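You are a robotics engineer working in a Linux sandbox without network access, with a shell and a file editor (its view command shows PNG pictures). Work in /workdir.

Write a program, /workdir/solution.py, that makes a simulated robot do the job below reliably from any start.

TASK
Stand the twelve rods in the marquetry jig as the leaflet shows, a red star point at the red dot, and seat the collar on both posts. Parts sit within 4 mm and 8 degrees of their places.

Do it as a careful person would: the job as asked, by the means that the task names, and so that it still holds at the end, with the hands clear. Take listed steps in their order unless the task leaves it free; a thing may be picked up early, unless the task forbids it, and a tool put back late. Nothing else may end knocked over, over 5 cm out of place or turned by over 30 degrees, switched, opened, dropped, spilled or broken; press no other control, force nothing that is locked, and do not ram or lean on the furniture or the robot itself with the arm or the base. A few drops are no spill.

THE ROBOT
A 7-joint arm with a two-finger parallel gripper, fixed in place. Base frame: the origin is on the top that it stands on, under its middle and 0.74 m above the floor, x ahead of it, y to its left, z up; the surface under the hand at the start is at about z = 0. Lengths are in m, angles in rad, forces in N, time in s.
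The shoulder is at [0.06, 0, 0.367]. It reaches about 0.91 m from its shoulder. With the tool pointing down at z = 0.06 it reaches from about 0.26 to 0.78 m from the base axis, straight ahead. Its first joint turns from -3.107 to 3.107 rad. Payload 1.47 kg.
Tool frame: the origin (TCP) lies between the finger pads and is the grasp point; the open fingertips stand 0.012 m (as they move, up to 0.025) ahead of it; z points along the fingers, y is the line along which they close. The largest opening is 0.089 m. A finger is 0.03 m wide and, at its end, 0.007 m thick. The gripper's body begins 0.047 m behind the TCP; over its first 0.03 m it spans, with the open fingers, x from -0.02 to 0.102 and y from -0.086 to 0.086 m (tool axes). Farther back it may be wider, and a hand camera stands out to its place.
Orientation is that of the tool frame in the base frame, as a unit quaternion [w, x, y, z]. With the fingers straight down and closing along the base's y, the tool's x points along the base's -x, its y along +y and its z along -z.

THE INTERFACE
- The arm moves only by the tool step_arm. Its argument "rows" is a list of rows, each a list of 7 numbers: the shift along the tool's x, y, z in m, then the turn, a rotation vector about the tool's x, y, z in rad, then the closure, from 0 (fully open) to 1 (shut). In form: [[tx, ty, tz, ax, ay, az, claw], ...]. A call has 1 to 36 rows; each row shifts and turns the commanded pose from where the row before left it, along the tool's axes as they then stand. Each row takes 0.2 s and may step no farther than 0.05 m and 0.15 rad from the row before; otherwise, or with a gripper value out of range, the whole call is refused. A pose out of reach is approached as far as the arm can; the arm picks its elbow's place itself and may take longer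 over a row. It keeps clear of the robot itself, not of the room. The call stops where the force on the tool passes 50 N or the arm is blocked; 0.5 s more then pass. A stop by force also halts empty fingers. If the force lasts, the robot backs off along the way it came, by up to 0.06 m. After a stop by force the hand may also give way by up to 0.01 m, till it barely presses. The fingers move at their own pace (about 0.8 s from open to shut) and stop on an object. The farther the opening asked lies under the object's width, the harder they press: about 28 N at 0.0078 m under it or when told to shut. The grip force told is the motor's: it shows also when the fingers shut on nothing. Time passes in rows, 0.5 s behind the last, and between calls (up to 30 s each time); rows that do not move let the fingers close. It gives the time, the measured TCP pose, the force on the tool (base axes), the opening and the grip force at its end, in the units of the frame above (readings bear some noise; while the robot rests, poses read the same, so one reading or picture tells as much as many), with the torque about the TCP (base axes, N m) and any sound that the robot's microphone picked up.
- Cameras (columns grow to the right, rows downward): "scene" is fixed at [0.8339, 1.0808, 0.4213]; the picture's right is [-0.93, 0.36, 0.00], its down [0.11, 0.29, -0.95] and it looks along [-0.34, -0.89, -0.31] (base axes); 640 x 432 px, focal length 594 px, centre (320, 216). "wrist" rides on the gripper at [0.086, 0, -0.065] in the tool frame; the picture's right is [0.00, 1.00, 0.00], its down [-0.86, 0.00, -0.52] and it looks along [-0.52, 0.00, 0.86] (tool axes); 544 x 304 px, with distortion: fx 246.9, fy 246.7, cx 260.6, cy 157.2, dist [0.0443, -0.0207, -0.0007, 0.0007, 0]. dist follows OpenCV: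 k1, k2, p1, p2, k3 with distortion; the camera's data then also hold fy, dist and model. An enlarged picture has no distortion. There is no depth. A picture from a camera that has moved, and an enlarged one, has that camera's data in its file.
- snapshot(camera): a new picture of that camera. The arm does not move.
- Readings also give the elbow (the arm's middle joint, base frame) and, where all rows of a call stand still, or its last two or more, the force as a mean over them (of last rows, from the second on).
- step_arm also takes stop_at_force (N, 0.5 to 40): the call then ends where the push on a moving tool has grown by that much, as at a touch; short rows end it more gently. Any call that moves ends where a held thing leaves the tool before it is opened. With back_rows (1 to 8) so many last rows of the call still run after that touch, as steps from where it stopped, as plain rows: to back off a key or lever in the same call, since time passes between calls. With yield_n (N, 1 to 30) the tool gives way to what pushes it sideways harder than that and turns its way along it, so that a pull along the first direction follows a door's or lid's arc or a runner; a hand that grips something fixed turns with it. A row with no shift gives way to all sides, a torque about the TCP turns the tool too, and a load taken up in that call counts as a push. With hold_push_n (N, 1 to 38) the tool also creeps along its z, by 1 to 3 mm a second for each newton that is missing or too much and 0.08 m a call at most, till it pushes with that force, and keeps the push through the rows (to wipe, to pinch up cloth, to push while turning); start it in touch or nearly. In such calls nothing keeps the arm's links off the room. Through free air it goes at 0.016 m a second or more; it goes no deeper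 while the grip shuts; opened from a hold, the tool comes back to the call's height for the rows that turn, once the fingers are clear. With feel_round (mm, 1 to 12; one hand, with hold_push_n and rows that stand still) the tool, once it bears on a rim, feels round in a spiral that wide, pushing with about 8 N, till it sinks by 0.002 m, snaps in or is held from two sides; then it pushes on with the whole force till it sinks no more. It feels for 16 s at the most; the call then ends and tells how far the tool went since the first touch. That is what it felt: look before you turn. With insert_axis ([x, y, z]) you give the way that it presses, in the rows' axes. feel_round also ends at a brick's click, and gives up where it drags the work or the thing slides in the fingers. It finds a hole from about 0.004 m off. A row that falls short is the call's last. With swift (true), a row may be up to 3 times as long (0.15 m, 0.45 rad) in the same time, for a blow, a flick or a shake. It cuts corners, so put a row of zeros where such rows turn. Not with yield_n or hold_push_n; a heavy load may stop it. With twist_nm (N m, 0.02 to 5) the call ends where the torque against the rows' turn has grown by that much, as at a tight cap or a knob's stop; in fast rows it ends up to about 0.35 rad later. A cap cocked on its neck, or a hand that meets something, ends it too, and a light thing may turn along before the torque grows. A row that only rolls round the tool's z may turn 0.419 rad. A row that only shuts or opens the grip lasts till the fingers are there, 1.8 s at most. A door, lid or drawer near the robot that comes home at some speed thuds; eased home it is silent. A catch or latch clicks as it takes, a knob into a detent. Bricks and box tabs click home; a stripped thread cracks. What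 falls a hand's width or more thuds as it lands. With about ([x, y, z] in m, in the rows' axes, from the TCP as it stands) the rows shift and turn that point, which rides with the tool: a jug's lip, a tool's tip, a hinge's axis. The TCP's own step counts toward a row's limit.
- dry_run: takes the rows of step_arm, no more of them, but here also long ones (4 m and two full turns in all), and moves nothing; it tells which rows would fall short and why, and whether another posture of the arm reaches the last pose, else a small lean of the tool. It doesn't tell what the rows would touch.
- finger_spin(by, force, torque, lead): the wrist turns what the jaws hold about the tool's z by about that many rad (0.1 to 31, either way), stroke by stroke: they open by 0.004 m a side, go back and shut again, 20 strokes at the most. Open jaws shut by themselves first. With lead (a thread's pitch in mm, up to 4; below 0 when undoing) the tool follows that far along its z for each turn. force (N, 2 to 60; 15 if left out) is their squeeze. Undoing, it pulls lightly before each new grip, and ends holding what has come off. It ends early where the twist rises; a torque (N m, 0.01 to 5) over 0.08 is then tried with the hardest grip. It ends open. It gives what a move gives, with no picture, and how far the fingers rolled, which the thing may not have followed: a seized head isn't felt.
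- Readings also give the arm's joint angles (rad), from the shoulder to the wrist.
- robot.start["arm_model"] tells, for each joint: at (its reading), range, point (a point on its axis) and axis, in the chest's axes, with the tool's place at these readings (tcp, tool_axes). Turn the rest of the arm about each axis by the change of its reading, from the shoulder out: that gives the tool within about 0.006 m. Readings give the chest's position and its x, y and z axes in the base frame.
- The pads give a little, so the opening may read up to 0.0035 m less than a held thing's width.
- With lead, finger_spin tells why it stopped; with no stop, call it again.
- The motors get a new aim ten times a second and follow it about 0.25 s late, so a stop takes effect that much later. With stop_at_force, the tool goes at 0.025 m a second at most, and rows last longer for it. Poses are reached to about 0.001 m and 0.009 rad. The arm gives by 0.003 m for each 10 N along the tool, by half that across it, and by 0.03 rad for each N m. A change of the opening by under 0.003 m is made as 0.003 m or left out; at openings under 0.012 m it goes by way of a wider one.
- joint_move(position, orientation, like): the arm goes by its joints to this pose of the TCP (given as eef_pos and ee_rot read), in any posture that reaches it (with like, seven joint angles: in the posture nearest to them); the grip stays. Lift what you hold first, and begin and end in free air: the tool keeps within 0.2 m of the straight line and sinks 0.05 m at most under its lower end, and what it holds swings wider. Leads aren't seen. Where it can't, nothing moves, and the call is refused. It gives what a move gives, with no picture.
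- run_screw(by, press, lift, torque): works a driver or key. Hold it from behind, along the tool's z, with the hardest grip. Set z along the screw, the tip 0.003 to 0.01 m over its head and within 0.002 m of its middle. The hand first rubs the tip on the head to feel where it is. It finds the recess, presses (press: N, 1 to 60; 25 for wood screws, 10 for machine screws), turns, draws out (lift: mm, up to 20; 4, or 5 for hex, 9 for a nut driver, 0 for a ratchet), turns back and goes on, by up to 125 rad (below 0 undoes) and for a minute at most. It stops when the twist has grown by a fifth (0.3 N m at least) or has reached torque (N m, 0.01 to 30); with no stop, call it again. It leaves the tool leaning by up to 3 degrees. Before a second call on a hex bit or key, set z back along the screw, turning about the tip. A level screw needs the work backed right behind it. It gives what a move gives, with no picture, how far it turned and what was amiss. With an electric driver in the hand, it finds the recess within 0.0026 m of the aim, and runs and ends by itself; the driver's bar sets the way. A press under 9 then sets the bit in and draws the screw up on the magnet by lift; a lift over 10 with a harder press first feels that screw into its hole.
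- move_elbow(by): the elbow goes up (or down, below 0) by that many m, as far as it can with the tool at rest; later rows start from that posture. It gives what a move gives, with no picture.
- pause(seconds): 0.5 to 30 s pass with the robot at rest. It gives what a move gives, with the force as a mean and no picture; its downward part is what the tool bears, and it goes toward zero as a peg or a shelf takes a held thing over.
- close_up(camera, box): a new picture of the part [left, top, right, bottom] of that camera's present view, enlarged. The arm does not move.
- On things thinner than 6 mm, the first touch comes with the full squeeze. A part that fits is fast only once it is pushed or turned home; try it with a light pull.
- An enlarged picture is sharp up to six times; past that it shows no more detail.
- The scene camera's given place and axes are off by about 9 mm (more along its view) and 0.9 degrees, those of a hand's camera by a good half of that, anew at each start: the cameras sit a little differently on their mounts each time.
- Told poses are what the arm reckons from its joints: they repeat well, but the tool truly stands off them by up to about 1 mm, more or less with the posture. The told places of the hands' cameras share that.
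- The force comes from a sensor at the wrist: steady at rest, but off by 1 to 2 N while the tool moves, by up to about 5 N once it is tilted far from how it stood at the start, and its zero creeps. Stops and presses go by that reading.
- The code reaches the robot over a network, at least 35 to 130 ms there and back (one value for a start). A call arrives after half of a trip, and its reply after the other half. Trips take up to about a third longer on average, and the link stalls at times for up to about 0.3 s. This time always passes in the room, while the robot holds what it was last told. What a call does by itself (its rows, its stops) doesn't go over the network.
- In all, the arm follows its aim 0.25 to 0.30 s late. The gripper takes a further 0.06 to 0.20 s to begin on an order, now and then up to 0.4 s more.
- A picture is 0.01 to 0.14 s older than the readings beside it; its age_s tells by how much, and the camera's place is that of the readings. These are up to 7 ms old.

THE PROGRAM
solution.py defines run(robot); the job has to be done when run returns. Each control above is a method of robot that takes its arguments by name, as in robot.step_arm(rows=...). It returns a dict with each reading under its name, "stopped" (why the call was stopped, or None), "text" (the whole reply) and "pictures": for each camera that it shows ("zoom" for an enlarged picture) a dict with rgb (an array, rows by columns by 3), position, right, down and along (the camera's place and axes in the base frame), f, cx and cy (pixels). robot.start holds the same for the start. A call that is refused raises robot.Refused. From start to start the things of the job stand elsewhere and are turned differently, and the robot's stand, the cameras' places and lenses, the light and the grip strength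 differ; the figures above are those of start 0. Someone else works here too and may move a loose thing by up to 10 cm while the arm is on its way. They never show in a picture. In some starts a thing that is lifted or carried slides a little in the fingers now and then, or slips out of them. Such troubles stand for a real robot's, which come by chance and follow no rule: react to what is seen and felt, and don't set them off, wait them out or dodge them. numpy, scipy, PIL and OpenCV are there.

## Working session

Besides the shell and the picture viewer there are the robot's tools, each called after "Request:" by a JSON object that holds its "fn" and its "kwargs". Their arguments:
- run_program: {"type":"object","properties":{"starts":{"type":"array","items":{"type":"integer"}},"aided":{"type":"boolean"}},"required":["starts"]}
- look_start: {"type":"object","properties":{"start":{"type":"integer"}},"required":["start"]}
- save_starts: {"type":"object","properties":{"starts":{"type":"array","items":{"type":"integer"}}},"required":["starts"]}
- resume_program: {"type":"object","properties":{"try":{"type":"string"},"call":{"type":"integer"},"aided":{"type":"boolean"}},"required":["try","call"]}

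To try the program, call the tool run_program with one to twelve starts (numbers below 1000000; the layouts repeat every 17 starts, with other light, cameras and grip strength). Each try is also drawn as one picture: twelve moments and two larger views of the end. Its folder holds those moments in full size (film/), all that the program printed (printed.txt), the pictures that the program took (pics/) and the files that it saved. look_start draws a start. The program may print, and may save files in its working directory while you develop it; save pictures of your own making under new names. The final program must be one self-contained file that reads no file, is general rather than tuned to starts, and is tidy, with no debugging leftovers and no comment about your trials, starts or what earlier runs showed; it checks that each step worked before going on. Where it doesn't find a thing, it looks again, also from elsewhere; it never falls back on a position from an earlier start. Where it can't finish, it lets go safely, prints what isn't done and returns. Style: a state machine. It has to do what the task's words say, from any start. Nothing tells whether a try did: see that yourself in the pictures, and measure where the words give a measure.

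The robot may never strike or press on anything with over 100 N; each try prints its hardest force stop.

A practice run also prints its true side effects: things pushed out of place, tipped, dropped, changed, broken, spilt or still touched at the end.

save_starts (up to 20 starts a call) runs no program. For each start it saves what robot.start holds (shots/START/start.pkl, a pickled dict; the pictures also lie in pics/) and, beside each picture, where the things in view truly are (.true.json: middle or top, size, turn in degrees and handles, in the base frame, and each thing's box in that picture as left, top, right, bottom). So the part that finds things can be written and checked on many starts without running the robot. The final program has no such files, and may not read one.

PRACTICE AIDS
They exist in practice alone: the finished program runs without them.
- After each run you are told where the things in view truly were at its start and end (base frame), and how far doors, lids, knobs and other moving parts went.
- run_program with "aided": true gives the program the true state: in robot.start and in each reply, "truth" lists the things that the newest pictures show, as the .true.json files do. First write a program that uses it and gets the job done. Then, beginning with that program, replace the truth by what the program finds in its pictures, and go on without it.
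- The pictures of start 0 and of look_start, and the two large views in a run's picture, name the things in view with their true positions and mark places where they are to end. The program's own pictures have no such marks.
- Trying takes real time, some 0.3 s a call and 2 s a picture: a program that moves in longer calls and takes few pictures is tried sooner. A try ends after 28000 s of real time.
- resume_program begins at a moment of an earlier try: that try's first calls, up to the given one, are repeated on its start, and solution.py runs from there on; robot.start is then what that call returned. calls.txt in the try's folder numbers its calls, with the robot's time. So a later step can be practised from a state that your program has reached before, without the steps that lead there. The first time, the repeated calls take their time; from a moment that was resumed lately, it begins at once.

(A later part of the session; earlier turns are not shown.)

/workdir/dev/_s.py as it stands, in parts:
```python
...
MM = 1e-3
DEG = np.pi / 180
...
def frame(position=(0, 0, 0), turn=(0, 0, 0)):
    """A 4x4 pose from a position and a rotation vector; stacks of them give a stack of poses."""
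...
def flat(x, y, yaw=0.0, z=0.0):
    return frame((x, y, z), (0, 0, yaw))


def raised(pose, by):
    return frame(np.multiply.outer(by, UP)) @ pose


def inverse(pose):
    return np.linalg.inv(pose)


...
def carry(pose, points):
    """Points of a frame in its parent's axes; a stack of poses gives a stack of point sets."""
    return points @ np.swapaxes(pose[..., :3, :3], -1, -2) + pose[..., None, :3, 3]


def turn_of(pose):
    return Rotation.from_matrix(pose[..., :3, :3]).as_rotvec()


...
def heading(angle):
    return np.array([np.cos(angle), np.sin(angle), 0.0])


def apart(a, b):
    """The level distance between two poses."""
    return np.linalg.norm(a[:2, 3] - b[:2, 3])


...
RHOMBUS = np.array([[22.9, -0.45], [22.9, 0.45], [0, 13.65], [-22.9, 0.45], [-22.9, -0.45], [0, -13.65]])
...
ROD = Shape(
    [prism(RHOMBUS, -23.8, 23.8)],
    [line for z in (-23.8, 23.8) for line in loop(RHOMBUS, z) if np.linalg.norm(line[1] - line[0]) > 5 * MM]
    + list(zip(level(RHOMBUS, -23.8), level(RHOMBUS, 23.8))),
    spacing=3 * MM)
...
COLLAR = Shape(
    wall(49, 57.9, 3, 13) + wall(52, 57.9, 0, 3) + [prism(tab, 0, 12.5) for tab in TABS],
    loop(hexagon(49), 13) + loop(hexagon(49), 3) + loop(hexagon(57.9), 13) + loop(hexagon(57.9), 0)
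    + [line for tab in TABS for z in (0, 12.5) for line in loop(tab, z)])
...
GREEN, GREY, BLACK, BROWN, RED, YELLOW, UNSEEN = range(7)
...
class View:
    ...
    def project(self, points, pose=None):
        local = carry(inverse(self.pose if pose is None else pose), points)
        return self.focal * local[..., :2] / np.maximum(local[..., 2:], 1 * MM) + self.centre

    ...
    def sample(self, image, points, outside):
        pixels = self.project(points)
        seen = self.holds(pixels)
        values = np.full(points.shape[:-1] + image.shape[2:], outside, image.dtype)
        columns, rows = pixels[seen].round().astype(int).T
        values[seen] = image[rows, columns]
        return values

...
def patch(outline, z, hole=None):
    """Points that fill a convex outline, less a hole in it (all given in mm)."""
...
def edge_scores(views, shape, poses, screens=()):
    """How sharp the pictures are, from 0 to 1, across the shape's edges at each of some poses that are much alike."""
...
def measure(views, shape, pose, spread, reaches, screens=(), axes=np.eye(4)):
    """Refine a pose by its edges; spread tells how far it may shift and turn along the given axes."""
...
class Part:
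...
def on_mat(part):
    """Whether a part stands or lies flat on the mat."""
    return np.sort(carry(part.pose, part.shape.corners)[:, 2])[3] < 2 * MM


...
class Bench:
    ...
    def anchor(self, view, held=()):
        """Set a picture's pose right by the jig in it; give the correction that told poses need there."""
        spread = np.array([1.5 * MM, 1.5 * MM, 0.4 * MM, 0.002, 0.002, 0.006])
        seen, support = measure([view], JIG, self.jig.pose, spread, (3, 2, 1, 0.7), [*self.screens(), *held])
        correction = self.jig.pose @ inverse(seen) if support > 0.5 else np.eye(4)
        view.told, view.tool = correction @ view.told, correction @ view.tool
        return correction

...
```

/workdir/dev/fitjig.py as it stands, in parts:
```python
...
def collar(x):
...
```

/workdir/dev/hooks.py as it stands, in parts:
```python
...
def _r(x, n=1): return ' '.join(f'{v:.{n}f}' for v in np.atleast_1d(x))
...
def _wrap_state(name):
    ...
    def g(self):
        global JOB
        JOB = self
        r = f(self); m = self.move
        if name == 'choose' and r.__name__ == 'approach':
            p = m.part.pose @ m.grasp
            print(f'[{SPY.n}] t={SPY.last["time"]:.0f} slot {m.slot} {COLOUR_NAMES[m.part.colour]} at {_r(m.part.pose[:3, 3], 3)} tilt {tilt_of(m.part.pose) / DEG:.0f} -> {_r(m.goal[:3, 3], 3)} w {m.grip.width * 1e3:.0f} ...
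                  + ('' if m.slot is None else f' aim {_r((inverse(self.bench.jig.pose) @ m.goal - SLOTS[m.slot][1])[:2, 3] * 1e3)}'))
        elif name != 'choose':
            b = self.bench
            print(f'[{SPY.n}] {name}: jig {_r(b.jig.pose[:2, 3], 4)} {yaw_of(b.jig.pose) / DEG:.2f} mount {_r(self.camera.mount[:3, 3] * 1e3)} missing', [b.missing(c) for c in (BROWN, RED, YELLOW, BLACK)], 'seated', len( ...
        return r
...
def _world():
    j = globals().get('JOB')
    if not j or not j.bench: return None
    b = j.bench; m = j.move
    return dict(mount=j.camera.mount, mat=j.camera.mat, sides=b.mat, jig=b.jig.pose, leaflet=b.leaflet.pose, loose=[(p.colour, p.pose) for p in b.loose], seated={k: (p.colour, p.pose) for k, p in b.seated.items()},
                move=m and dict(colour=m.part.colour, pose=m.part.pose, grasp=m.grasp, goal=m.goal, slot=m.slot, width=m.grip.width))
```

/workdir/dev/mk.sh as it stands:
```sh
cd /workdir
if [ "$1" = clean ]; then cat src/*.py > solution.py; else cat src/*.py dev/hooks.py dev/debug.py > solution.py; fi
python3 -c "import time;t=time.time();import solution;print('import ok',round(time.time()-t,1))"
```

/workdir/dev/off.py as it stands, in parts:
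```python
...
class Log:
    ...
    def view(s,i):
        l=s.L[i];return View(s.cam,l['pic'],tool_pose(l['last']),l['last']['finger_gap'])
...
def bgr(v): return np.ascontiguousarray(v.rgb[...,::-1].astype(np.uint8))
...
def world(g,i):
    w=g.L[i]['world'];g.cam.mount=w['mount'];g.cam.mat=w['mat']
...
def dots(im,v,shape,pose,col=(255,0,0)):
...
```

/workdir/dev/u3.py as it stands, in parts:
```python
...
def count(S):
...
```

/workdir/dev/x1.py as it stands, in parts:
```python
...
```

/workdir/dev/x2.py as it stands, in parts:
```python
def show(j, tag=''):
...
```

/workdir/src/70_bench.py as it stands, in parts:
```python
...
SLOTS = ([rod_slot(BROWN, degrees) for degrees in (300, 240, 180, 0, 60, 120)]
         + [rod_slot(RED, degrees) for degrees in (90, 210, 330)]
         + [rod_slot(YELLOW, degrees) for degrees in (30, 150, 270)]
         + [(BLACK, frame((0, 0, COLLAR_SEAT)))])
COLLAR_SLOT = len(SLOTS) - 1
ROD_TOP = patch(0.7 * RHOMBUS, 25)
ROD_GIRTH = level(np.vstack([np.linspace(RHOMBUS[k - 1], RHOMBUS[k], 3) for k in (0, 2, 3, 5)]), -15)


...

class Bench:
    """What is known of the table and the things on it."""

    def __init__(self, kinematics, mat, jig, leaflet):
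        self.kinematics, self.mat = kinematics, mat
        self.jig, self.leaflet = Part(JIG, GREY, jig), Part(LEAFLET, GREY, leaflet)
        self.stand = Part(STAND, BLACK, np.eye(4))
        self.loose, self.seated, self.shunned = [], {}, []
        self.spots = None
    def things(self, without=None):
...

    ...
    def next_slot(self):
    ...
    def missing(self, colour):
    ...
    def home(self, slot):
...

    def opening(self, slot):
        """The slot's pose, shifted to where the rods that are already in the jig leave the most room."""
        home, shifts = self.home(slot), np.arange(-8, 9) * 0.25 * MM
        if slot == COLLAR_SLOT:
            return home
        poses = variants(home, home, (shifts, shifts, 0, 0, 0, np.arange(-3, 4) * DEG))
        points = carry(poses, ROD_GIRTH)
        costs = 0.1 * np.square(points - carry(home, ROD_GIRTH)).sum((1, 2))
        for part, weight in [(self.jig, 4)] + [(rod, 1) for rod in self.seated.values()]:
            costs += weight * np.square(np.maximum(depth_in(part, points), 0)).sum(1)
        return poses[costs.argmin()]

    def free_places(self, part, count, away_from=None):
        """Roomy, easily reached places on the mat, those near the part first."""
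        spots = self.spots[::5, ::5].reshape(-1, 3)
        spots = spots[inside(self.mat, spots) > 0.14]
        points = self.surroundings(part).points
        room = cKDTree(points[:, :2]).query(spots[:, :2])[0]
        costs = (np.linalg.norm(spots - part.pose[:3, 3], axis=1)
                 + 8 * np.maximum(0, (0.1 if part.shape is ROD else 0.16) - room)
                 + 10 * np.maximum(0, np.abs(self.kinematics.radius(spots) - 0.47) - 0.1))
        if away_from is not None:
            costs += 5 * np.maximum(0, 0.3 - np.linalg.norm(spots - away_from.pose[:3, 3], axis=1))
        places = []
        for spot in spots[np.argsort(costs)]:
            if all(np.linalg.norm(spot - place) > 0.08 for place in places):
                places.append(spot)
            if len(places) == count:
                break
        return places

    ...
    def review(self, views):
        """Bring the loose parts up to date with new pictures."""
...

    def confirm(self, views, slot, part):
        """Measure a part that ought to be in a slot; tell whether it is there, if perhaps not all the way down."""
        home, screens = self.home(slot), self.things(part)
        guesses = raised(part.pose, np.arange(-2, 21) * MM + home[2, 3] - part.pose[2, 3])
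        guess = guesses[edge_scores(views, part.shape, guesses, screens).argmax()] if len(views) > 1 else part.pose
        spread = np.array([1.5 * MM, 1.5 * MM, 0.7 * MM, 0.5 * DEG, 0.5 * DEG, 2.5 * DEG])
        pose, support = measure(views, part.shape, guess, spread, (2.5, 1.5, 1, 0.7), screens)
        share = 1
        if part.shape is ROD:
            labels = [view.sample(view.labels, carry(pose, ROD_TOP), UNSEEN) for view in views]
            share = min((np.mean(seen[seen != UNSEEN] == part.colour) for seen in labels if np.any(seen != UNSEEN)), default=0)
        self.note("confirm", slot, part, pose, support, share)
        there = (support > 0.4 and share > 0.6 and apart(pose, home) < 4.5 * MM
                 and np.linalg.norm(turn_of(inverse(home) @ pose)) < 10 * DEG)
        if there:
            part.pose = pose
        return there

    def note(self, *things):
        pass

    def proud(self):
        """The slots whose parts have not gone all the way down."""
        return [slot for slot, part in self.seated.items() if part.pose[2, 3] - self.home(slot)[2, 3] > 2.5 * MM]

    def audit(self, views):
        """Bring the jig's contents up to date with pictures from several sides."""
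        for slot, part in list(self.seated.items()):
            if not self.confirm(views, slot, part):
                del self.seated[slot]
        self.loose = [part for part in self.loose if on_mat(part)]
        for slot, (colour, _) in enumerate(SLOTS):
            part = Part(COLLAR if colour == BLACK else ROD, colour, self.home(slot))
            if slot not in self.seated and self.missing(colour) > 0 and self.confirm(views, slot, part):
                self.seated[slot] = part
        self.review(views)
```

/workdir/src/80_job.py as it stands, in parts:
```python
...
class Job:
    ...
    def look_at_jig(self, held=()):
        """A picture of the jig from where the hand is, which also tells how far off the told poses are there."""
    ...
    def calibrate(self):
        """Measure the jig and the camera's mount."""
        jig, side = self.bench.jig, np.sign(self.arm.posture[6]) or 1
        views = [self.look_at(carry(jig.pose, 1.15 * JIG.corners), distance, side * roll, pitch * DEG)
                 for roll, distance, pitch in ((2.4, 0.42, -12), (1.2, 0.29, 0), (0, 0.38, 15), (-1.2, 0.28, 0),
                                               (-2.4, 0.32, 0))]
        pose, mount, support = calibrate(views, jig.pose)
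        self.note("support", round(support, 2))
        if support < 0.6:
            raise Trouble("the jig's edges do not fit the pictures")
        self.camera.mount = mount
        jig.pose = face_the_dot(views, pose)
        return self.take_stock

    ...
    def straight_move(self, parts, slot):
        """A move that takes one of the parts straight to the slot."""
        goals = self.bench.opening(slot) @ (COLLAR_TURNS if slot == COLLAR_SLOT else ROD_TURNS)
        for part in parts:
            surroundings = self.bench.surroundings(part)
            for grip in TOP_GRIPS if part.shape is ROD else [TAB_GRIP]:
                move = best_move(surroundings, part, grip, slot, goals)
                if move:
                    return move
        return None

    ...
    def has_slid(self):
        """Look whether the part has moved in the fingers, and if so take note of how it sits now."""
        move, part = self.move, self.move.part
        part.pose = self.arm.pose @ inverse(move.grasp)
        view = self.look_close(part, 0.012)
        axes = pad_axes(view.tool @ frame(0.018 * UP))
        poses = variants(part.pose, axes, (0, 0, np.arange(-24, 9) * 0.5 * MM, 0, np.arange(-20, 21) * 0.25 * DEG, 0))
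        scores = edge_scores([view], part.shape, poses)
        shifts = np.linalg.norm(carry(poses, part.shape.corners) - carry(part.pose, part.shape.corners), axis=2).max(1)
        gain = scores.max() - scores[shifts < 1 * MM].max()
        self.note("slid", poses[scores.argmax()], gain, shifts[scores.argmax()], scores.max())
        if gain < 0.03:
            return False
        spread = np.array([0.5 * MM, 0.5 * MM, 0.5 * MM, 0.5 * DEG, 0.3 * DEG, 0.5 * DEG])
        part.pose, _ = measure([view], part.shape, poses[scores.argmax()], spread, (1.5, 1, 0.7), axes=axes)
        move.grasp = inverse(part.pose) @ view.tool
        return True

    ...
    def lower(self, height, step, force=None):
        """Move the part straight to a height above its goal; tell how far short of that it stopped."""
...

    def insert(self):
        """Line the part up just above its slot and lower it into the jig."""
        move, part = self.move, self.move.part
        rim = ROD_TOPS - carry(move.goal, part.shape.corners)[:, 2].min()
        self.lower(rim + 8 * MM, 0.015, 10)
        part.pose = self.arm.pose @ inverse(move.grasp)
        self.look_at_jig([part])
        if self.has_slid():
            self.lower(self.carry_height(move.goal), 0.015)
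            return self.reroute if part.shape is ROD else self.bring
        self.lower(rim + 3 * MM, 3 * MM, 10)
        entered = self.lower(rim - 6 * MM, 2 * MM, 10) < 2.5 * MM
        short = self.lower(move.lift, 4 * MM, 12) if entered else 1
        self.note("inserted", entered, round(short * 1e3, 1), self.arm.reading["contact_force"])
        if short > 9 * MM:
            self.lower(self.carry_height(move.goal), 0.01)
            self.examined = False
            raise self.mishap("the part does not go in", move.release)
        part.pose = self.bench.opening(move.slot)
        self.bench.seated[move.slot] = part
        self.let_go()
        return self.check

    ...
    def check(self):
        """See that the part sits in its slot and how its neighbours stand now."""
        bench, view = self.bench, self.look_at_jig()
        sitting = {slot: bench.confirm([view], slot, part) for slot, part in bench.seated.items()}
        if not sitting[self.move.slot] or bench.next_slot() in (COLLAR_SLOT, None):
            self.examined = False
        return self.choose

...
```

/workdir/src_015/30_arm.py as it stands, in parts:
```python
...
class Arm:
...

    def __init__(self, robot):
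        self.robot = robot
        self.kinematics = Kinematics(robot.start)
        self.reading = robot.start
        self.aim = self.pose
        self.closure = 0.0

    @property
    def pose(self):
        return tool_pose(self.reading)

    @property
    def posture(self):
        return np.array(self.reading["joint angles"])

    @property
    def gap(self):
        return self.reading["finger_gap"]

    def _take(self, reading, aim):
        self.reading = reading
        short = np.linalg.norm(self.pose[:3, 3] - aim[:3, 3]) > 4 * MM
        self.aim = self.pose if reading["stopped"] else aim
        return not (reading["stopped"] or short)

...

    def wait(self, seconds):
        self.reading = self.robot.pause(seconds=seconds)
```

```bash
cd /workdir && python3 - <<'EOF'
import re
def sub(path, old, new):
    s=open(path).read(); assert s.count(old)==1,(path,old,s.count(old)); open(path,'w').write(s.replace(old,new))
def cut(path, a, b, new=''):
    s=open(path).read(); i=s.index(a); k=s.index(b,i); open(path,'w').write(s[:i]+new+s[k:])
A='src/30_arm.py';B='src/70_bench.py';J='src/80_job.py'
sub(A,'''    def _take(self''','''    @property
    def force(self):
        return np.array(self.reading["contact_force"])

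    def _take(self''')
sub(A,'''
    def wait(self, seconds):
        self.reading = self.robot.pause(seconds=seconds)
''','\n')
cut(B,'ROD_GIRTH =','class Bench','\n\n')
cut(B,'    def opening(','    def free_places','''    def at_home(self, slot, rise=0.0):
        return Part(COLLAR if slot == COLLAR_SLOT else ROD, SLOTS[slot][0], raised(self.home(slot), rise))

''')
cut(B,'    def confirm(','    def note(','''    def confirm(self, views, slot):
        """The part that the pictures show in a slot, if perhaps not all the way down; or None."""
        part, screens = self.at_home(slot), self.things(self.seated.get(slot))
        guesses = raised(part.pose, np.arange(21 if len(views) > 1 else 1) * MM)
        guess = guesses[edge_scores(views, part.shape, guesses, screens).argmax()]
        spread = np.array([1.5 * MM, 1.5 * MM, 0.7 * MM, 0.5 * DEG, 0.5 * DEG, 2.5 * DEG])
        pose, support = measure(views, part.shape, guess, spread, (2.5, 1.5, 1, 0.7), screens)
        share = 1
        if part.shape is ROD:
            labels = [view.sample(view.labels, carry(pose, ROD_TOP), UNSEEN) for view in views]
            share = min((np.mean(seen[seen != UNSEEN] == part.colour) for seen in labels if np.any(seen != UNSEEN)), default=0)
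        self.note("confirm", slot, part, pose, support, share)
        if (support < 0.4 or share < 0.6 or apart(pose, part.pose) > 4 * MM
                or np.linalg.norm(turn_of(inverse(part.pose) @ pose)) > 8 * DEG):
            return None
        return Part(part.shape, part.colour, pose) if pose[2, 3] - part.pose[2, 3] > PROUD else part

''')
sub(B,"self.home(slot)[2, 3] > 2.5 * MM]","self.home(slot)[2, 3] > PROUD]")
sub(B,"ROD_TOP = patch(0.7 * RHOMBUS, 25)\n","ROD_TOP = patch(0.7 * RHOMBUS, 25)\nPROUD = 2.8 * MM\n")
s=open(B).read(); i=s.index('        for slot, part in list(self.seated.items()):')
open(B,'w').write(s[:i]+'''        self.seated = {slot: part for slot in self.seated if (part := self.confirm(views, slot))}
        self.loose = [part for part in self.loose if on_mat(part)]
        for slot, (colour, _) in enumerate(SLOTS):
            if slot not in self.seated and self.missing(colour) > 0 and (part := self.confirm(views, slot)):
                self.seated[slot] = part
        self.review(views)

''')
sub(J,"self.bench.opening(slot) @ (COLLAR","self.bench.home(slot) @ (COLLAR")
sub(J,'''((2.4, 0.42, -12), (1.2, 0.29, 0), (0, 0.38, 15), (-1.2, 0.28, 0),
                                               (-2.4, 0.32, 0))]''','''((2.4, 0.42, -12), (1.6, 0.2, 0), (0.5, 0.36, 15), (-0.3, 0.2, 0),
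                                               (-1.4, 0.3, 0), (-2.4, 0.2, 0))]''')
sub(J,"if gain < 0.03:","if gain < 0.05:")
cut(J,'        self.lower(rim + 3 * MM, 3 * MM, 10)','        if short > 9 * MM:','''        short = self.work_in(rim + 2 * MM, *((5 * MM, 18) if part.shape is ROD else (2 * MM, 6)))
''')
sub(J,'''        part.pose = self.bench.opening(move.slot)
        self.bench.seated[move.slot] = part
''','''        self.bench.seated[move.slot] = self.bench.at_home(move.slot)
''')
sub(J,'''    def insert(self):''','''    def work_in(self, height, stride, firmest):
        """Lower the part in strides, giving way sideways wherever it catches; tell how far short it stays."""
        move, catches = self.move, 0
        short = self.lower(height, 3 * MM, 10)
        rest = self.arm.force
        while height > move.lift and catches < 10:
            push = self.arm.force - rest
            if push[2] > firmest / 6:
                self.note("caught", round(height * 1e3, 1), round(short * 1e3, 1), push.round(1))
                catches += 1
                move.goal = frame(0.7 * MM * heading(np.arctan2(push[1], push[0]))) @ move.goal
                height -= MM * (push[2] < firmest)
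            else:
                height = max(height - stride, move.lift)
            short = self.lower(height, 2.5 * MM, 25)
        self.note("inserted", catches, round((height - move.lift + short) * 1e3, 1), (self.arm.force - rest).round(1))
        return height - move.lift + short

    def insert(self):''')
cut(J,'''        """See that the part sits in its slot and''','''            self.examined = False
        return self.choose

    def press''','''        """See that the part sits in its slot; look closer if in doubt, and before and after the collar."""
        bench = self.bench
        if not bench.confirm([self.look_at_jig()], self.move.slot) or bench.next_slot() in (COLLAR_SLOT, None):
''')
H='dev/hooks.py'
sub(H,"""
                  + ('' if m.slot is None else f' aim {_r((inverse(self.bench.jig.pose) @ m.goal - SLOTS[m.slot][1])[:2, 3] * 1e3)}'))""",")")
sub(H,"slot=m.slot, width","slot=m.slot, lift=m.lift, width")
EOF
sh dev/mk.sh
```

```text
import ok 1.2
```

Request:
{"fn": "run_program", "kwargs": {"starts": [1,10,6], "aided": true}}

```text
start 1: the program ran to its end; ended at 1735 s after 1056 calls; force stops 0; side effects: none; picture: runs/021_start1/film.png
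truly, at the start (base frame, m): red marquetry rod middle [0.509, 0.233, 0.025], turned -54.0 degrees; yellow marquetry rod middle [0.255, -0.047, 0.025], turned -118.0 degrees; red marquetry rod middle [0.704, 0.215, 0.025], turned 61.0 degrees; yellow marquetry rod middle [0.666, 0.438, 0.025], turned 149.0 degrees; red marquetry rod middle [0.334, -0.094, 0.025], turned -4.0 degrees; yellow marquetry rod middle [0.346, -0.172, 0.025], turned -145.0 degrees; brown marquetry rod middle [0.621, 0.243, 0.025], turned 79.0 degrees; brown marquetry rod middle [0.655, 0.085, 0.025], turned -10.0 degrees; brown marquetry rod middle [0.607, 0.388, 0.025], turned -82.0 degrees; brown marquetry rod middle [0.23, 0.086, 0.025], turned -162.0 degrees; brown marquetry rod middle [0.157, -0.084, 0.025], turned -125.0 degrees; brown marquetry rod middle [0.449, -0.211, 0.025], turned -81.0 degrees; clamping collar middle [0.397, -0.362, 0.007], turned -51.0 degrees; leaflet middle [0.708, -0.111, 0.133], turned -136.0 degrees
truly, at the end (base frame, m): red marquetry rod middle [0.417, 0.078, 0.037], turned -45.0 degrees; yellow marquetry rod middle [0.44, 0.084, 0.037], turned -105.0 degrees; red marquetry rod middle [0.457, 0.067, 0.037], turned 14.0 degrees; yellow marquetry rod middle [0.453, 0.042, 0.037], turned -46.0 degrees; red marquetry rod middle [0.428, 0.036, 0.037], turned 75.0 degrees; yellow marquetry rod middle [0.411, 0.055, 0.037], turned 15.0 degrees; brown marquetry rod middle [0.446, 0.019, 0.037], turned -166.0 degrees; brown marquetry rod middle [0.476, 0.05, 0.037], turned -105.0 degrees; brown marquetry rod middle [0.465, 0.09, 0.037], turned -46.0 degrees; brown marquetry rod middle [0.423, 0.101, 0.037], turned 15.0 degrees; brown marquetry rod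 middle [0.394, 0.071, 0.037], turned -105.0 degrees; brown marquetry rod middle [0.405, 0.031, 0.037], turned -45.0 degrees; clamping collar middle [0.397, -0.362, 0.007], turned -51.0 degrees; leaflet middle [0.708, -0.111, 0.133], turned -136.0 degrees
f 0.1 -1.2 1.0 yaw -0.9 | true-own 0.3 0.3 -1.0 yaw -0.1 tilt 0
[1003] examine: jig 0.4346 0.0596 44.96 mount 4.4 3.3 -10.5 missing [0, 0, 0, 0] seated 12
[1010] press: jig 0.4346 0.0596 44.96 mount 4.4 3.3 -10.5 missing [0, 0, 0, 0] seated 12
   [1016|274] confirm 2 sup 0.58 share 1.00 off 0.4 0.6 2.2 yaw -1.3 | true-own 0.3 0.4 -2.2 yaw 1.4 tilt 0
   [1016|274] confirm 3 sup 0.41 share 1.00 off -0.2 -0.1 0.2 yaw -0.7 | true-own 0.7 0.9 -0.2 yaw -0.3 tilt 0
   [1016|274] confirm 7 sup 0.65 share 1.00 off 0.6 0.7 3.6 yaw 0.7 | true-own -0.2 -1.2 -3.6 yaw -0.7 tilt 0
   [1016|274] confirm 11 sup 0.85 share 1.00 off 0.1 -1.1 0.9 yaw -0.8 | true-own 0.4 0.3 -0.9 yaw -0.2 tilt 0
[1016] examine: jig 0.4346 0.0596 44.96 mount 4.4 3.3 -10.5 missing [0, 0, 0, 0] seated 12
[1023] press: jig 0.4346 0.0596 44.96 mount 4.4 3.3 -10.5 missing [0, 0, 0, 0] seated 12
   [1029|278] confirm 2 sup 0.66 share 1.00 off 0.4 0.6 2.3 yaw -1.3 | true-own 0.2 0.3 -2.3 yaw 1.3 tilt 0
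   [1029|278] confirm 7 sup 0.65 share 1.00 off 0.5 0.6 3.6 yaw 0.6 | true-own -0.2 -1.0 -3.6 yaw -0.5 tilt 0
   [1029|278] confirm 11 sup 0.89 share 1.00 off 0.1 -1.1 0.9 yaw -0.9 | true-own 0.4 0.3 -0.9 yaw -0.0 tilt 0
[1029] examine: jig 0.4346 0.0596 44.96 mount 4.4 3.3 -10.5 missing [0, 0, 0, 0] seated 12
[1036] press: jig 0.4346 0.0596 44.96 mount 4.4 3.3 -10.5 missing [0, 0, 0, 0] seated 12
   [1042|282] confirm 7 sup 0.64 share 1.00 off 0.6 0.7 3.5 yaw 0.8 | true-own -0.3 -1.1 -3.5 yaw -0.7 tilt 0
   [1042|282] confirm 11 sup 0.86 share 1.00 off 0.1 -1.1 1.0 yaw -0.8 | true-own 0.4 0.3 -1.0 yaw -0.1 tilt 0
[1042] examine: jig 0.4346 0.0596 44.96 mount 4.4 3.3 -10.5 missing [0, 0, 0, 0] seated 12
[1049] press: jig 0.4346 0.0596 44.96 mount 4.4 3.3 -10.5 missing [0, 0, 0, 0] seated 12
   [1055|286] confirm 2 sup 0.64 share 1.00 off 0.5 0.5 2.4 yaw -1.1 | true-own 0.2 0.3 -2.4 yaw 1.1 tilt 0
   [1055|286] confirm 3 sup 0.52 share 1.00 off -0.4 0.9 -0.0 yaw 0.1 | true-own 1.6 0.3 0.0 yaw -1.0 tilt 0
   [1055|286] confirm 7 sup 0.62 share 1.00 off 0.5 0.7 3.6 yaw 0.7 | true-own -0.2 -1.1 -3.6 yaw -0.7 tilt 0
   [1055|286] confirm 8 sup 0.83 share 1.00 off -0.6 1.4 3.7 yaw -0.9 | true-own 0.4 0.6 -3.7 yaw -0.1 tilt 0
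   [1055|286] confirm 11 sup 0.90 share 1.00 off 0.1 -1.1 0.9 yaw -0.8 | true-own 0.4 0.3 -0.9 yaw -0.2 tilt 0
[1055] examine: jig 0.4346 0.0596 44.96 mount 4.4 3.3 -10.5 missing [0, 0, 0, 0] seated 12
Not done: red rod (step 8), red rod (step 9), collar (step 13).
real 1083 s, cpu 102 s

start 10: the program ran to its end; ended at 853 s after 606 calls; force stops 0; side effects: none; picture: runs/021_start10/film.png
truly, at the start (base frame, m): red marquetry rod middle [0.507, -0.127, 0.025], turned -175.0 degrees; yellow marquetry rod middle [0.261, -0.052, 0.025], turned 11.0 degrees; red marquetry rod middle [0.681, -0.193, 0.025], turned -21.0 degrees; yellow marquetry rod middle [0.695, -0.103, 0.025], turned 177.0 degrees; red marquetry rod middle [0.269, -0.214, 0.025], turned 154.0 degrees; yellow marquetry rod middle [0.074, -0.148, 0.025], turned 168.0 degrees; brown marquetry rod middle [0.609, 0.018, 0.025], turned -19.0 degrees; brown marquetry rod middle [0.588, -0.216, 0.025], turned -86.0 degrees; brown marquetry rod middle [0.809, -0.266, 0.025], turned -52.0 degrees; brown marquetry rod middle [0.411, -0.068, 0.025], turned -20.0 degrees; brown marquetry rod middle [0.158, -0.099, 0.025], turned -124.0 degrees; brown marquetry rod middle [0.174, -0.197, 0.025], turned 177.0 degrees; clamping collar middle [0.146, -0.352, 0.007], turned 178.0 degrees
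truly, at the end (base frame, m): red marquetry rod middle [0.45, -0.191, 0.037], turned 90.0 degrees; yellow marquetry rod middle [0.47, -0.203, 0.037], turned 29.0 degrees; red marquetry rod middle [0.471, -0.227, 0.037], turned 149.0 degrees; yellow marquetry rod middle [0.429, -0.203, 0.037], turned 150.0 degrees; red marquetry rod middle [0.428, -0.227, 0.037], turned -150.0 degrees; yellow marquetry rod middle [0.451, -0.239, 0.037], turned 90.0 degrees; brown marquetry rod middle [0.407, -0.215, 0.037], turned 90.0 degrees; brown marquetry rod middle [0.471, -0.252, 0.037], turned -150.0 degrees; brown marquetry rod middle [0.471, -0.178, 0.037], turned -30.0 degrees; brown marquetry rod middle [0.43, -0.251, 0.037], turned 148.0 degrees; brown marquetry rod middle [0.429, -0.179, 0.037], turned -149.0 degrees; brown marquetry rod middle [0.492, -0.215, 0.037], turned -90.0 degrees; clamping collar middle [0.449, -0.215, 0.045], turned 0.0 degrees; leaflet middle [0.549, -0.475, 0.133], turned -171.0 degrees
 seated 12
[534] t=745 slot 12 collar at 0.149 -0.350 0.000 tilt 0 -> 0.450 -0.215 0.038 w 24/38 lean 0/0 effort 0.5
   [538|129] sight sup 0.94 | true-own -0.1 1.0 0.5 yaw 0.2 tilt 0
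   [540|130] sight sup 0.92 | true-own -0.2 0.5 0.5 yaw 0.1 tilt 0
   [543|131] grasp sup 0.92 shift 1.0 -0.2 -0.6 turn 0.1 0.0 -0.2 | true-own 0.3 0.6 0.6 yaw 0.1 tilt 0
   [552|132] slid gain 0.000 far 0.8 score 0.66 shift 0.0 -0.0 -0.4 turn 0.0 0.2 -0.0 | true-own -1.0 -0.2 -0.3 yaw -0.2 tilt 0
   [555|134] slid gain 0.000 far 0.6 score 0.66 shift -0.0 -0.0 -0.1 turn 0.0 -0.2 -0.0 | true-own -0.3 -0.2 -0.2 yaw -0.2 tilt 0
   [569|134] inserted 0 0.4 [-0.1 -1.5  0.1]
   [573|135] confirm 12 sup 0.96 share 1.00 off -0.9 0.7 0.4 yaw -0.2 | true-own -0.4 -0.3 0.1 yaw 0.3 tilt 0
   [579|138] confirm 6 sup 0.87 share 1.00 off -0.4 0.4 2.5 yaw -0.1 | true-own 0.1 -0.2 -2.5 yaw 0.2 tilt 0
   [579|138] confirm 7 sup 0.82 share 1.00 off 0.8 1.3 1.9 yaw -0.9 | true-own -2.1 -0.8 -1.9 yaw 1.0 tilt 0
   [579|138] confirm 8 sup 0.76 share 1.00 off -0.2 0.3 3.6 yaw 0.9 | true-own -0.1 0.3 -3.6 yaw -1.8 tilt 0
   [579|138] confirm 12 sup 0.73 share 1.00 off -0.8 0.5 -0.0 yaw -0.2 | true-own -0.5 -0.1 0.5 yaw 0.3 tilt 0
[579] examine: jig 0.4503 -0.2154 -0.08 mount -0.8 6.1 1.3 missing [0, 0, 0, 0] seated 13
[586] press: jig 0.4503 -0.2154 -0.08 mount -0.8 6.1 1.3 missing [0, 0, 0, 0] seated 13
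   [592|142] confirm 6 sup 0.86 share 1.00 off -0.2 0.4 2.6 yaw -1.4 | true-own -0.2 -0.3 -2.6 yaw 1.5 tilt 0
   [592|142] confirm 7 sup 0.90 share 1.00 off 0.9 1.4 1.8 yaw -0.7 | true-own -2.2 -0.9 -1.8 yaw 0.8 tilt 0
   [592|142] confirm 8 sup 0.77 share 1.00 off -0.1 0.2 3.6 yaw 0.7 | true-own -0.2 0.3 -3.6 yaw -1.6 tilt 0
   [592|142] confirm 12 sup 0.74 share 1.00 off -0.8 0.5 0.1 yaw -0.2 | true-own -0.5 -0.1 0.4 yaw 0.3 tilt 0
[592] examine: jig 0.4503 -0.2154 -0.08 mount -0.8 6.1 1.3 missing [0, 0, 0, 0] seated 13
[599] press: jig 0.4503 -0.2154 -0.08 mount -0.8 6.1 1.3 missing [0, 0, 0, 0] seated 13
   [605|146] confirm 6 sup 0.91 share 1.00 off -0.3 0.4 2.6 yaw -0.4 | true-own 0.0 -0.3 -2.6 yaw 0.5 tilt 0
   [605|146] confirm 7 sup 0.82 share 1.00 off 1.0 1.4 1.7 yaw -0.9 | true-own -2.3 -0.9 -1.7 yaw 1.0 tilt 0
   [605|146] confirm 12 sup 0.76 share 1.00 off -0.8 0.6 0.1 yaw -0.3 | true-own -0.5 -0.2 0.4 yaw 0.3 tilt 0
[605] examine: jig 0.4503 -0.2154 -0.08 mount -0.8 6.1 1.3 missing [0, 0, 0, 0] seated 13
Done: twelve rods stand in the jig and the collar is seated.
real 590 s, cpu 59 s

start 6: the program ran to its end; ended at 1649 s after 1043 calls; force stops 0; side effects: none; picture: runs/021_start6/film.png
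truly, at the start (base frame, m): red marquetry rod middle [0.361, -0.309, 0.025], turned 97.0 degrees; yellow marquetry rod middle [0.731, -0.279, 0.025], turned -153.0 degrees; red marquetry rod middle [0.357, -0.168, 0.025], turned -126.0 degrees; yellow marquetry rod middle [0.296, -0.324, 0.025], turned -160.0 degrees; red marquetry rod middle [0.68, -0.167, 0.025], turned 46.0 degrees; yellow marquetry rod middle [0.854, -0.241, 0.025], turned -40.0 degrees; brown marquetry rod middle [0.286, -0.266, 0.025], turned -172.0 degrees; brown marquetry rod middle [0.381, -0.05, 0.025], turned 177.0 degrees; brown marquetry rod middle [0.239, -0.072, 0.025], turned -49.0 degrees; brown marquetry rod middle [0.642, -0.33, 0.025], turned -87.0 degrees; brown marquetry rod middle [0.816, -0.345, 0.025], turned 41.0 degrees; brown marquetry rod middle [0.752, -0.16, 0.025], turned -25.0 degrees; clamping collar middle [0.764, -0.031, 0.007], turned 9.0 degrees
truly, at the end (base frame, m): red marquetry rod middle [0.478, -0.173, 0.037], turned 150.0 degrees; yellow marquetry rod middle [0.521, -0.198, 0.037], turned 149.0 degrees; red marquetry rod middle [0.5, -0.211, 0.037], turned 90.0 degrees; yellow marquetry rod middle [0.479, -0.197, 0.037], turned 30.0 degrees; red marquetry rod middle [0.522, -0.174, 0.037], turned 30.0 degrees; yellow marquetry rod middle [0.499, -0.162, 0.037], turned -90.0 degrees; brown marquetry rod middle [0.542, -0.185, 0.037], turned 90.0 degrees; brown marquetry rod middle [0.479, -0.149, 0.037], turned 31.0 degrees; brown marquetry rod middle [0.479, -0.221, 0.037], turned 150.0 degrees; brown marquetry rod middle [0.521, -0.149, 0.037], turned 150.0 degrees; brown marquetry rod middle [0.521, -0.222, 0.037], turned -150.0 degrees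; brown marquetry rod middle [0.458, -0.186, 0.037], turned 90.0 degrees; clamping collar middle [0.74, -0.113, 0.007], turned -24.0 degrees; leaflet middle [0.383, 0.126, 0.133], turned -13.0 degrees
re 1.00 off -0.1 0.7 1.7 yaw -0.6 | true-own -1.3 0.7 -1.7 yaw 0.7 tilt 0
   [990|274] confirm 11 sup 0.89 share 1.00 off 0.8 1.6 0.5 yaw -0.1 | true-own -0.4 0.5 -0.5 yaw 0.2 tilt 0
[990] examine: jig 0.5002 -0.1852 179.86 mount 1.1 -7.7 8.2 missing [0, 0, 0, 0] seated 12
[997] press: jig 0.5002 -0.1852 179.86 mount 1.1 -7.7 8.2 missing [0, 0, 0, 0] seated 12
   [1003|278] confirm 7 sup 0.77 share 1.00 off -0.5 0.5 3.5 yaw -0.1 | true-own 0.3 -0.4 -3.5 yaw 0.3 tilt 0
   [1003|278] confirm 8 sup 0.87 share 1.00 off -0.1 0.8 1.7 yaw -0.4 | true-own -1.3 0.7 -1.7 yaw 0.6 tilt 0
   [1003|278] confirm 11 sup 0.92 share 1.00 off 0.9 1.6 0.6 yaw -0.1 | true-own -0.3 0.5 -0.6 yaw 0.2 tilt 0
[1003] examine: jig 0.5002 -0.1852 179.86 mount 1.1 -7.7 8.2 missing [0, 0, 0, 0] seated 12
[1010] press: jig 0.5002 -0.1852 179.86 mount 1.1 -7.7 8.2 missing [0, 0, 0, 0] seated 12
   [1016|282] confirm 6 sup 0.70 share 1.00 off 0.1 -0.2 1.5 yaw -0.2 | true-own -0.0 -1.8 -1.5 yaw 0.3 tilt 0
   [1016|282] confirm 7 sup 0.76 share 0.99 off -0.5 0.5 3.5 yaw -0.2 | true-own 0.3 -0.4 -3.5 yaw 0.3 tilt 0
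   [1016|282] confirm 8 sup 0.89 share 1.00 off -0.1 0.7 1.7 yaw -0.6 | true-own -1.3 0.7 -1.7 yaw 0.7 tilt 0
   [1016|282] confirm 11 sup 0.92 share 1.00 off 0.8 1.6 0.5 yaw -0.1 | true-own -0.4 0.5 -0.5 yaw 0.2 tilt 0
[1016] examine: jig 0.5002 -0.1852 179.86 mount 1.1 -7.7 8.2 missing [0, 0, 0, 0] seated 12
[1023] press: jig 0.5002 -0.1852 179.86 mount 1.1 -7.7 8.2 missing [0, 0, 0, 0] seated 12
   [1029|286] confirm 7 sup 0.78 share 1.00 off -0.5 0.6 3.6 yaw -0.2 | true-own 0.3 -0.3 -3.6 yaw 0.3 tilt 0
   [1029|286] confirm 8 sup 0.90 share 1.00 off -0.1 0.7 1.7 yaw -0.6 | true-own -1.3 0.7 -1.7 yaw 0.7 tilt 0
   [1029|286] confirm 11 sup 0.91 share 1.00 off 0.8 1.5 0.6 yaw -0.1 | true-own -0.4 0.4 -0.6 yaw 0.3 tilt 0
[1029] examine: jig 0.5002 -0.1852 179.86 mount 1.1 -7.7 8.2 missing [0, 0, 0, 0] seated 12
[1036] press: jig 0.5002 -0.1852 179.86 mount 1.1 -7.7 8.2 missing [0, 0, 0, 0] seated 12
   [1042|290] confirm 7 sup 0.77 share 1.00 off -0.6 0.5 3.5 yaw 0.2 | true-own 0.2 -0.4 -3.5 yaw -0.1 tilt 0
   [1042|290] confirm 8 sup 0.85 share 1.00 off -0.1 0.7 1.8 yaw -0.6 | true-own -1.3 0.7 -1.8 yaw 0.7 tilt 0
   [1042|290] confirm 11 sup 0.92 share 1.00 off 1.0 1.6 0.5 yaw 0.0 | true-own -0.2 0.5 -0.5 yaw 0.1 tilt 0
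[1042] examine: jig 0.5002 -0.1852 179.86 mount 1.1 -7.7 8.2 missing [0, 0, 0, 0] seated 12
Not done: red rod (step 8), collar (step 13).
real 1026 s, cpu 102 s
```

```bash
cd /workdir/dev && grep -h "caught\|inserted\|Setback\|stopped" ../runs/021_start{1,10,6}/printed.txt | grep -v "row [0-9]*: the force on the tool changed" | cut -c1-100 | head -90; cat > v5.py <<'EOF'
from off import *
g=Log('021_start6');ims=[]
for i in (288,289,290):
    b,m=world(g,i);v=g.view(i);b.anchor(v)
    im=(255*(bgr(v)/255.)**0.7).astype(np.uint8)
    c=v.project(b.jig.pose[None,:3,3]+(0,0,.062))[0].astype(int)
    im2=im.copy();dots(im2,v,ROD,b.home(7),(255,255,0));dots(im2,v,ROD,raised(b.home(7),.0035),(0,255,0))
    for x in (im,im2): ims.append(cv2.resize(x[max(c[1]-80,0):c[1]+80,c[0]-100:c[0]+100],(600,480),interpolation=cv2.INTER_CUBIC))
cv2.imwrite('z.png',np.vstack([np.hstack(ims[0::2]),np.hstack(ims[1::2])]));print('ok')
EOF
python3 v5.py
```

```text
   [60|21] inserted 0 0.0 [-0.4  0.1  2.4]
   [91|28] inserted 0 -0.0 [0.2 0.  0. ]
   [122|35] inserted 0 -0.4 [0.3 0.1 0.2]
   [155|42] inserted 0 0.4 [0.1 0.  1.2]
   [200|51] inserted 0 -0.5 [-0.1  0.1 -0.2]
   [284|66] inserted 0 -0.3 [-0.4 -0.1  1.9]
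   [331|77] inserted 0 -0.1 [0.1 0.1 0. ]
   [359|84] inserted 0 -0.2 [-0.2  0.2 -0.1]
   [388|91] inserted 0 -0.2 [-0.2 -0.2 -0.1]
   [428|102] caught 45.8 2.2 [-1.6  0.2  4.5]
   [429|102] caught 44.8 3.2 [-1.1  0.1  6. ]
   [430|102] caught 43.8 4.0 [-1.5  0.1  8.3]
   [437|102] inserted 3 0.1 [ 1.2 -0.8  0.3]
   [465|109] inserted 0 -0.4 [0.  0.1 0.2]
   [502|118] caught 45.8 2.0 [-1.2  0.1  4.2]
   [503|118] caught 44.8 2.8 [-1.2  0.3  6. ]
   [504|118] caught 43.8 3.7 [-0.8 -0.2  8.3]
   [505|118] caught 42.8 4.6 [-1.9 -0.2 10.8]
   [512|118] inserted 4 -0.6 [1.7 0.7 0.9]
   [57|21] inserted 0 0.2 [-0.4  0.5  2.7]
   [88|28] inserted 0 -0.3 [-0.9  0.4  3.1]
   [120|35] inserted 0 -0.4 [-0.6  0.4  1.9]
   [171|44] inserted 0 -0.4 [0.3 0.2 0.7]
   [218|53] inserted 0 -0.5 [-0.3 -0.1  1.6]
   [301|66] inserted 0 -0.1 [0.1 0.3 0. ]
   [328|73] inserted 0 -1.1 [ 0.1  0.2 -0.2]
   [356|80] inserted 0 -0.9 [0.2 0.3 0.1]
   [384|87] inserted 0 -0.1 [-0.3  0.   0.1]
   [405|94] caught 45.8 1.9 [-0.5  1.9  4.1]
   [413|94] inserted 1 -0.1 [-0.1  0.1 -0.1]
   [441|101] inserted 0 -0.3 [ 0.1 -0.1  0. ]
   [472|108] inserted 0 0.1 [0.  0.1 0.2]
   [569|134] inserted 0 0.4 [-0.1 -1.5  0.1]
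   [59|21] inserted 0 0.3 [-0.6  0.3  1.7]
   [90|28] inserted 0 0.2 [-0.3  0.2  2. ]
   [121|35] inserted 0 -0.6 [ 0.  -0.2  0.5]
   [152|42] inserted 0 -0.4 [ 0.  -0.1  0.2]
   [200|51] inserted 0 0.3 [0.3 0.  0.1]
   [245|60] caught 10.8 2.0 [-2.2  1.2  4.3]
   [248|60] inserted 1 0.2 [-0.2  0.5  1.3]
   [275|67] inserted 0 -0.2 [ 0.   0.4 -0.1]
   [303|74] inserted 0 0.1 [ 0.   0.1 -0.3]
   [331|81] inserted 0 -0.2 [-0.1 -0.1 -0.2]
   [359|88] inserted 0 -0.3 [-0.1  0.1  0.1]
   [402|97] inserted 0 -0.3 [0. 0. 0.]
   [440|106] caught 45.8 2.5 [-2.1  0.3  6.4]
   [441|106] caught 44.8 3.5 [-1.9  0.1  5.8]
   [442|106] caught 43.8 4.4 [-1.5  0.8  7.6]
   [443|106] caught 42.8 5.2 [-1.4  0.3  8.9]
   [444|106] caught 41.8 6.1 [-1.1  1.2 10.6]
   [451|106] inserted 5 0.3 [ 2.3 -1.8  1.2]
   [497] joint_move stopped: the held thing left the tool; the commanded pose is now the  F [-0.1, 0
Setback: the held thing left the tool; the commanded pose is now the measured one.
ok
```

View /workdir/dev/z.png

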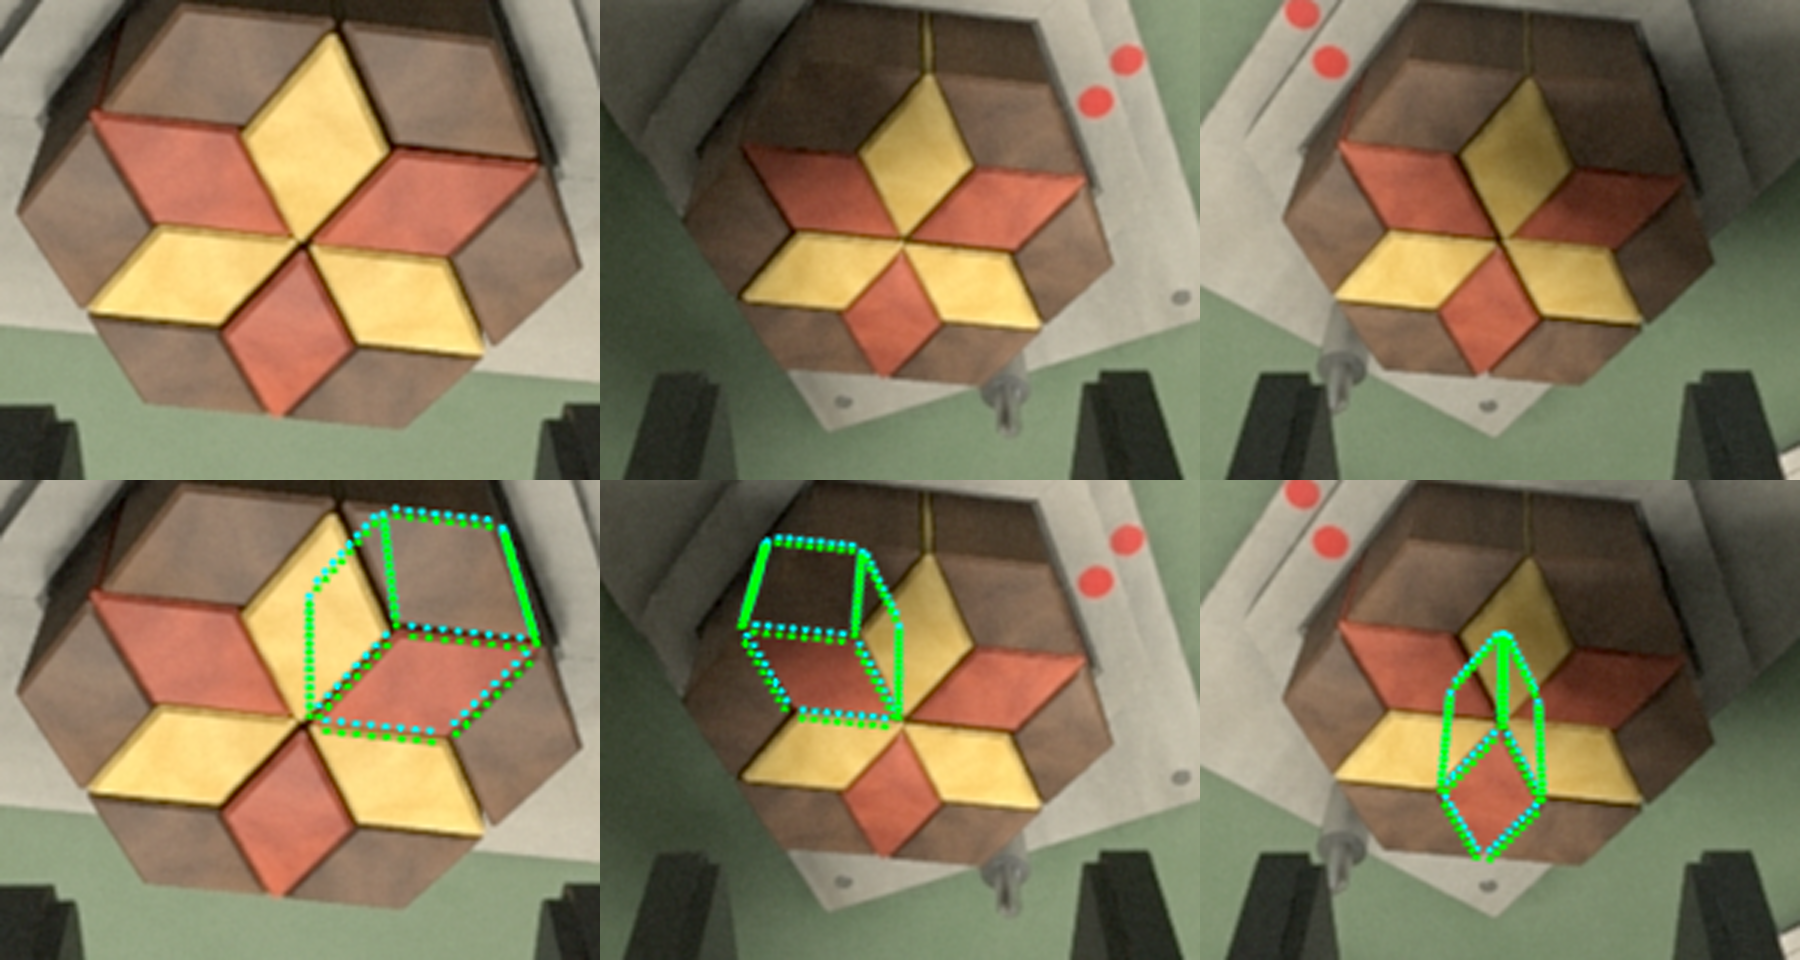

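```bash
cd /workdir/dev && cat x1.py > x2.py; cat >> x2.py <<'EOF'
def work(j, unload, step):
    move, arm, catches = j.move, j.arm, 0
    height = 0.052; j.lower(height, 3 * MM); rest = arm.force; p0 = arm.pose; out = []
    while height > 0.038 and catches < 10:
        push = arm.force - rest
        if push[2] > 3:
            out.append(f'{(height + short) * 1e3:.1f}@{_r((arm.pose - p0)[:2, 3] * 1e3)}F{_r(push)}')
            catches += 1
            if unload: j.lower(height + short + 1.5 * MM, 4 * MM)
            move.goal = frame(step * MM * heading(np.arctan2(push[1], push[0]))) @ move.goal
            height -= MM * (push[2] < 18)
        else:
            height -= 5 * MM
        short = j.lower(height, 2.5 * MM, 25)
    print('  ', catches, ' | '.join(out), 'end', _r((arm.pose - p0)[:2, 3] * 1e3), _r(arm.force - rest))
    j.lower(0.055, 4 * MM)
def experiment(j):
    arm, move, part = j.arm, j.move, j.move.part
    j.look_at_jig([part]); show(j, 'before'); goal = move.goal
    for dx, dy in ((0, 0), (0, -1.5), (1.5, 0), (0, 1.5), (-1.5, 0), (0, -2.5), (0, 2.5)):
        for unload in (True, False):
            move.goal = goal @ flat(dx * MM, dy * MM)
            print(dx, dy, unload, end=''); work(j, unload, 0.7)
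    show(j, 'after')
EOF
cd .. && sh dev/mk.sh && python3 dev/mkres.py 021_start1 118 dev/x2.py && python3 -c "import solution"
```

```text
import ok 0.8
resume at call 500 500:look_close/has_slid/insert
```

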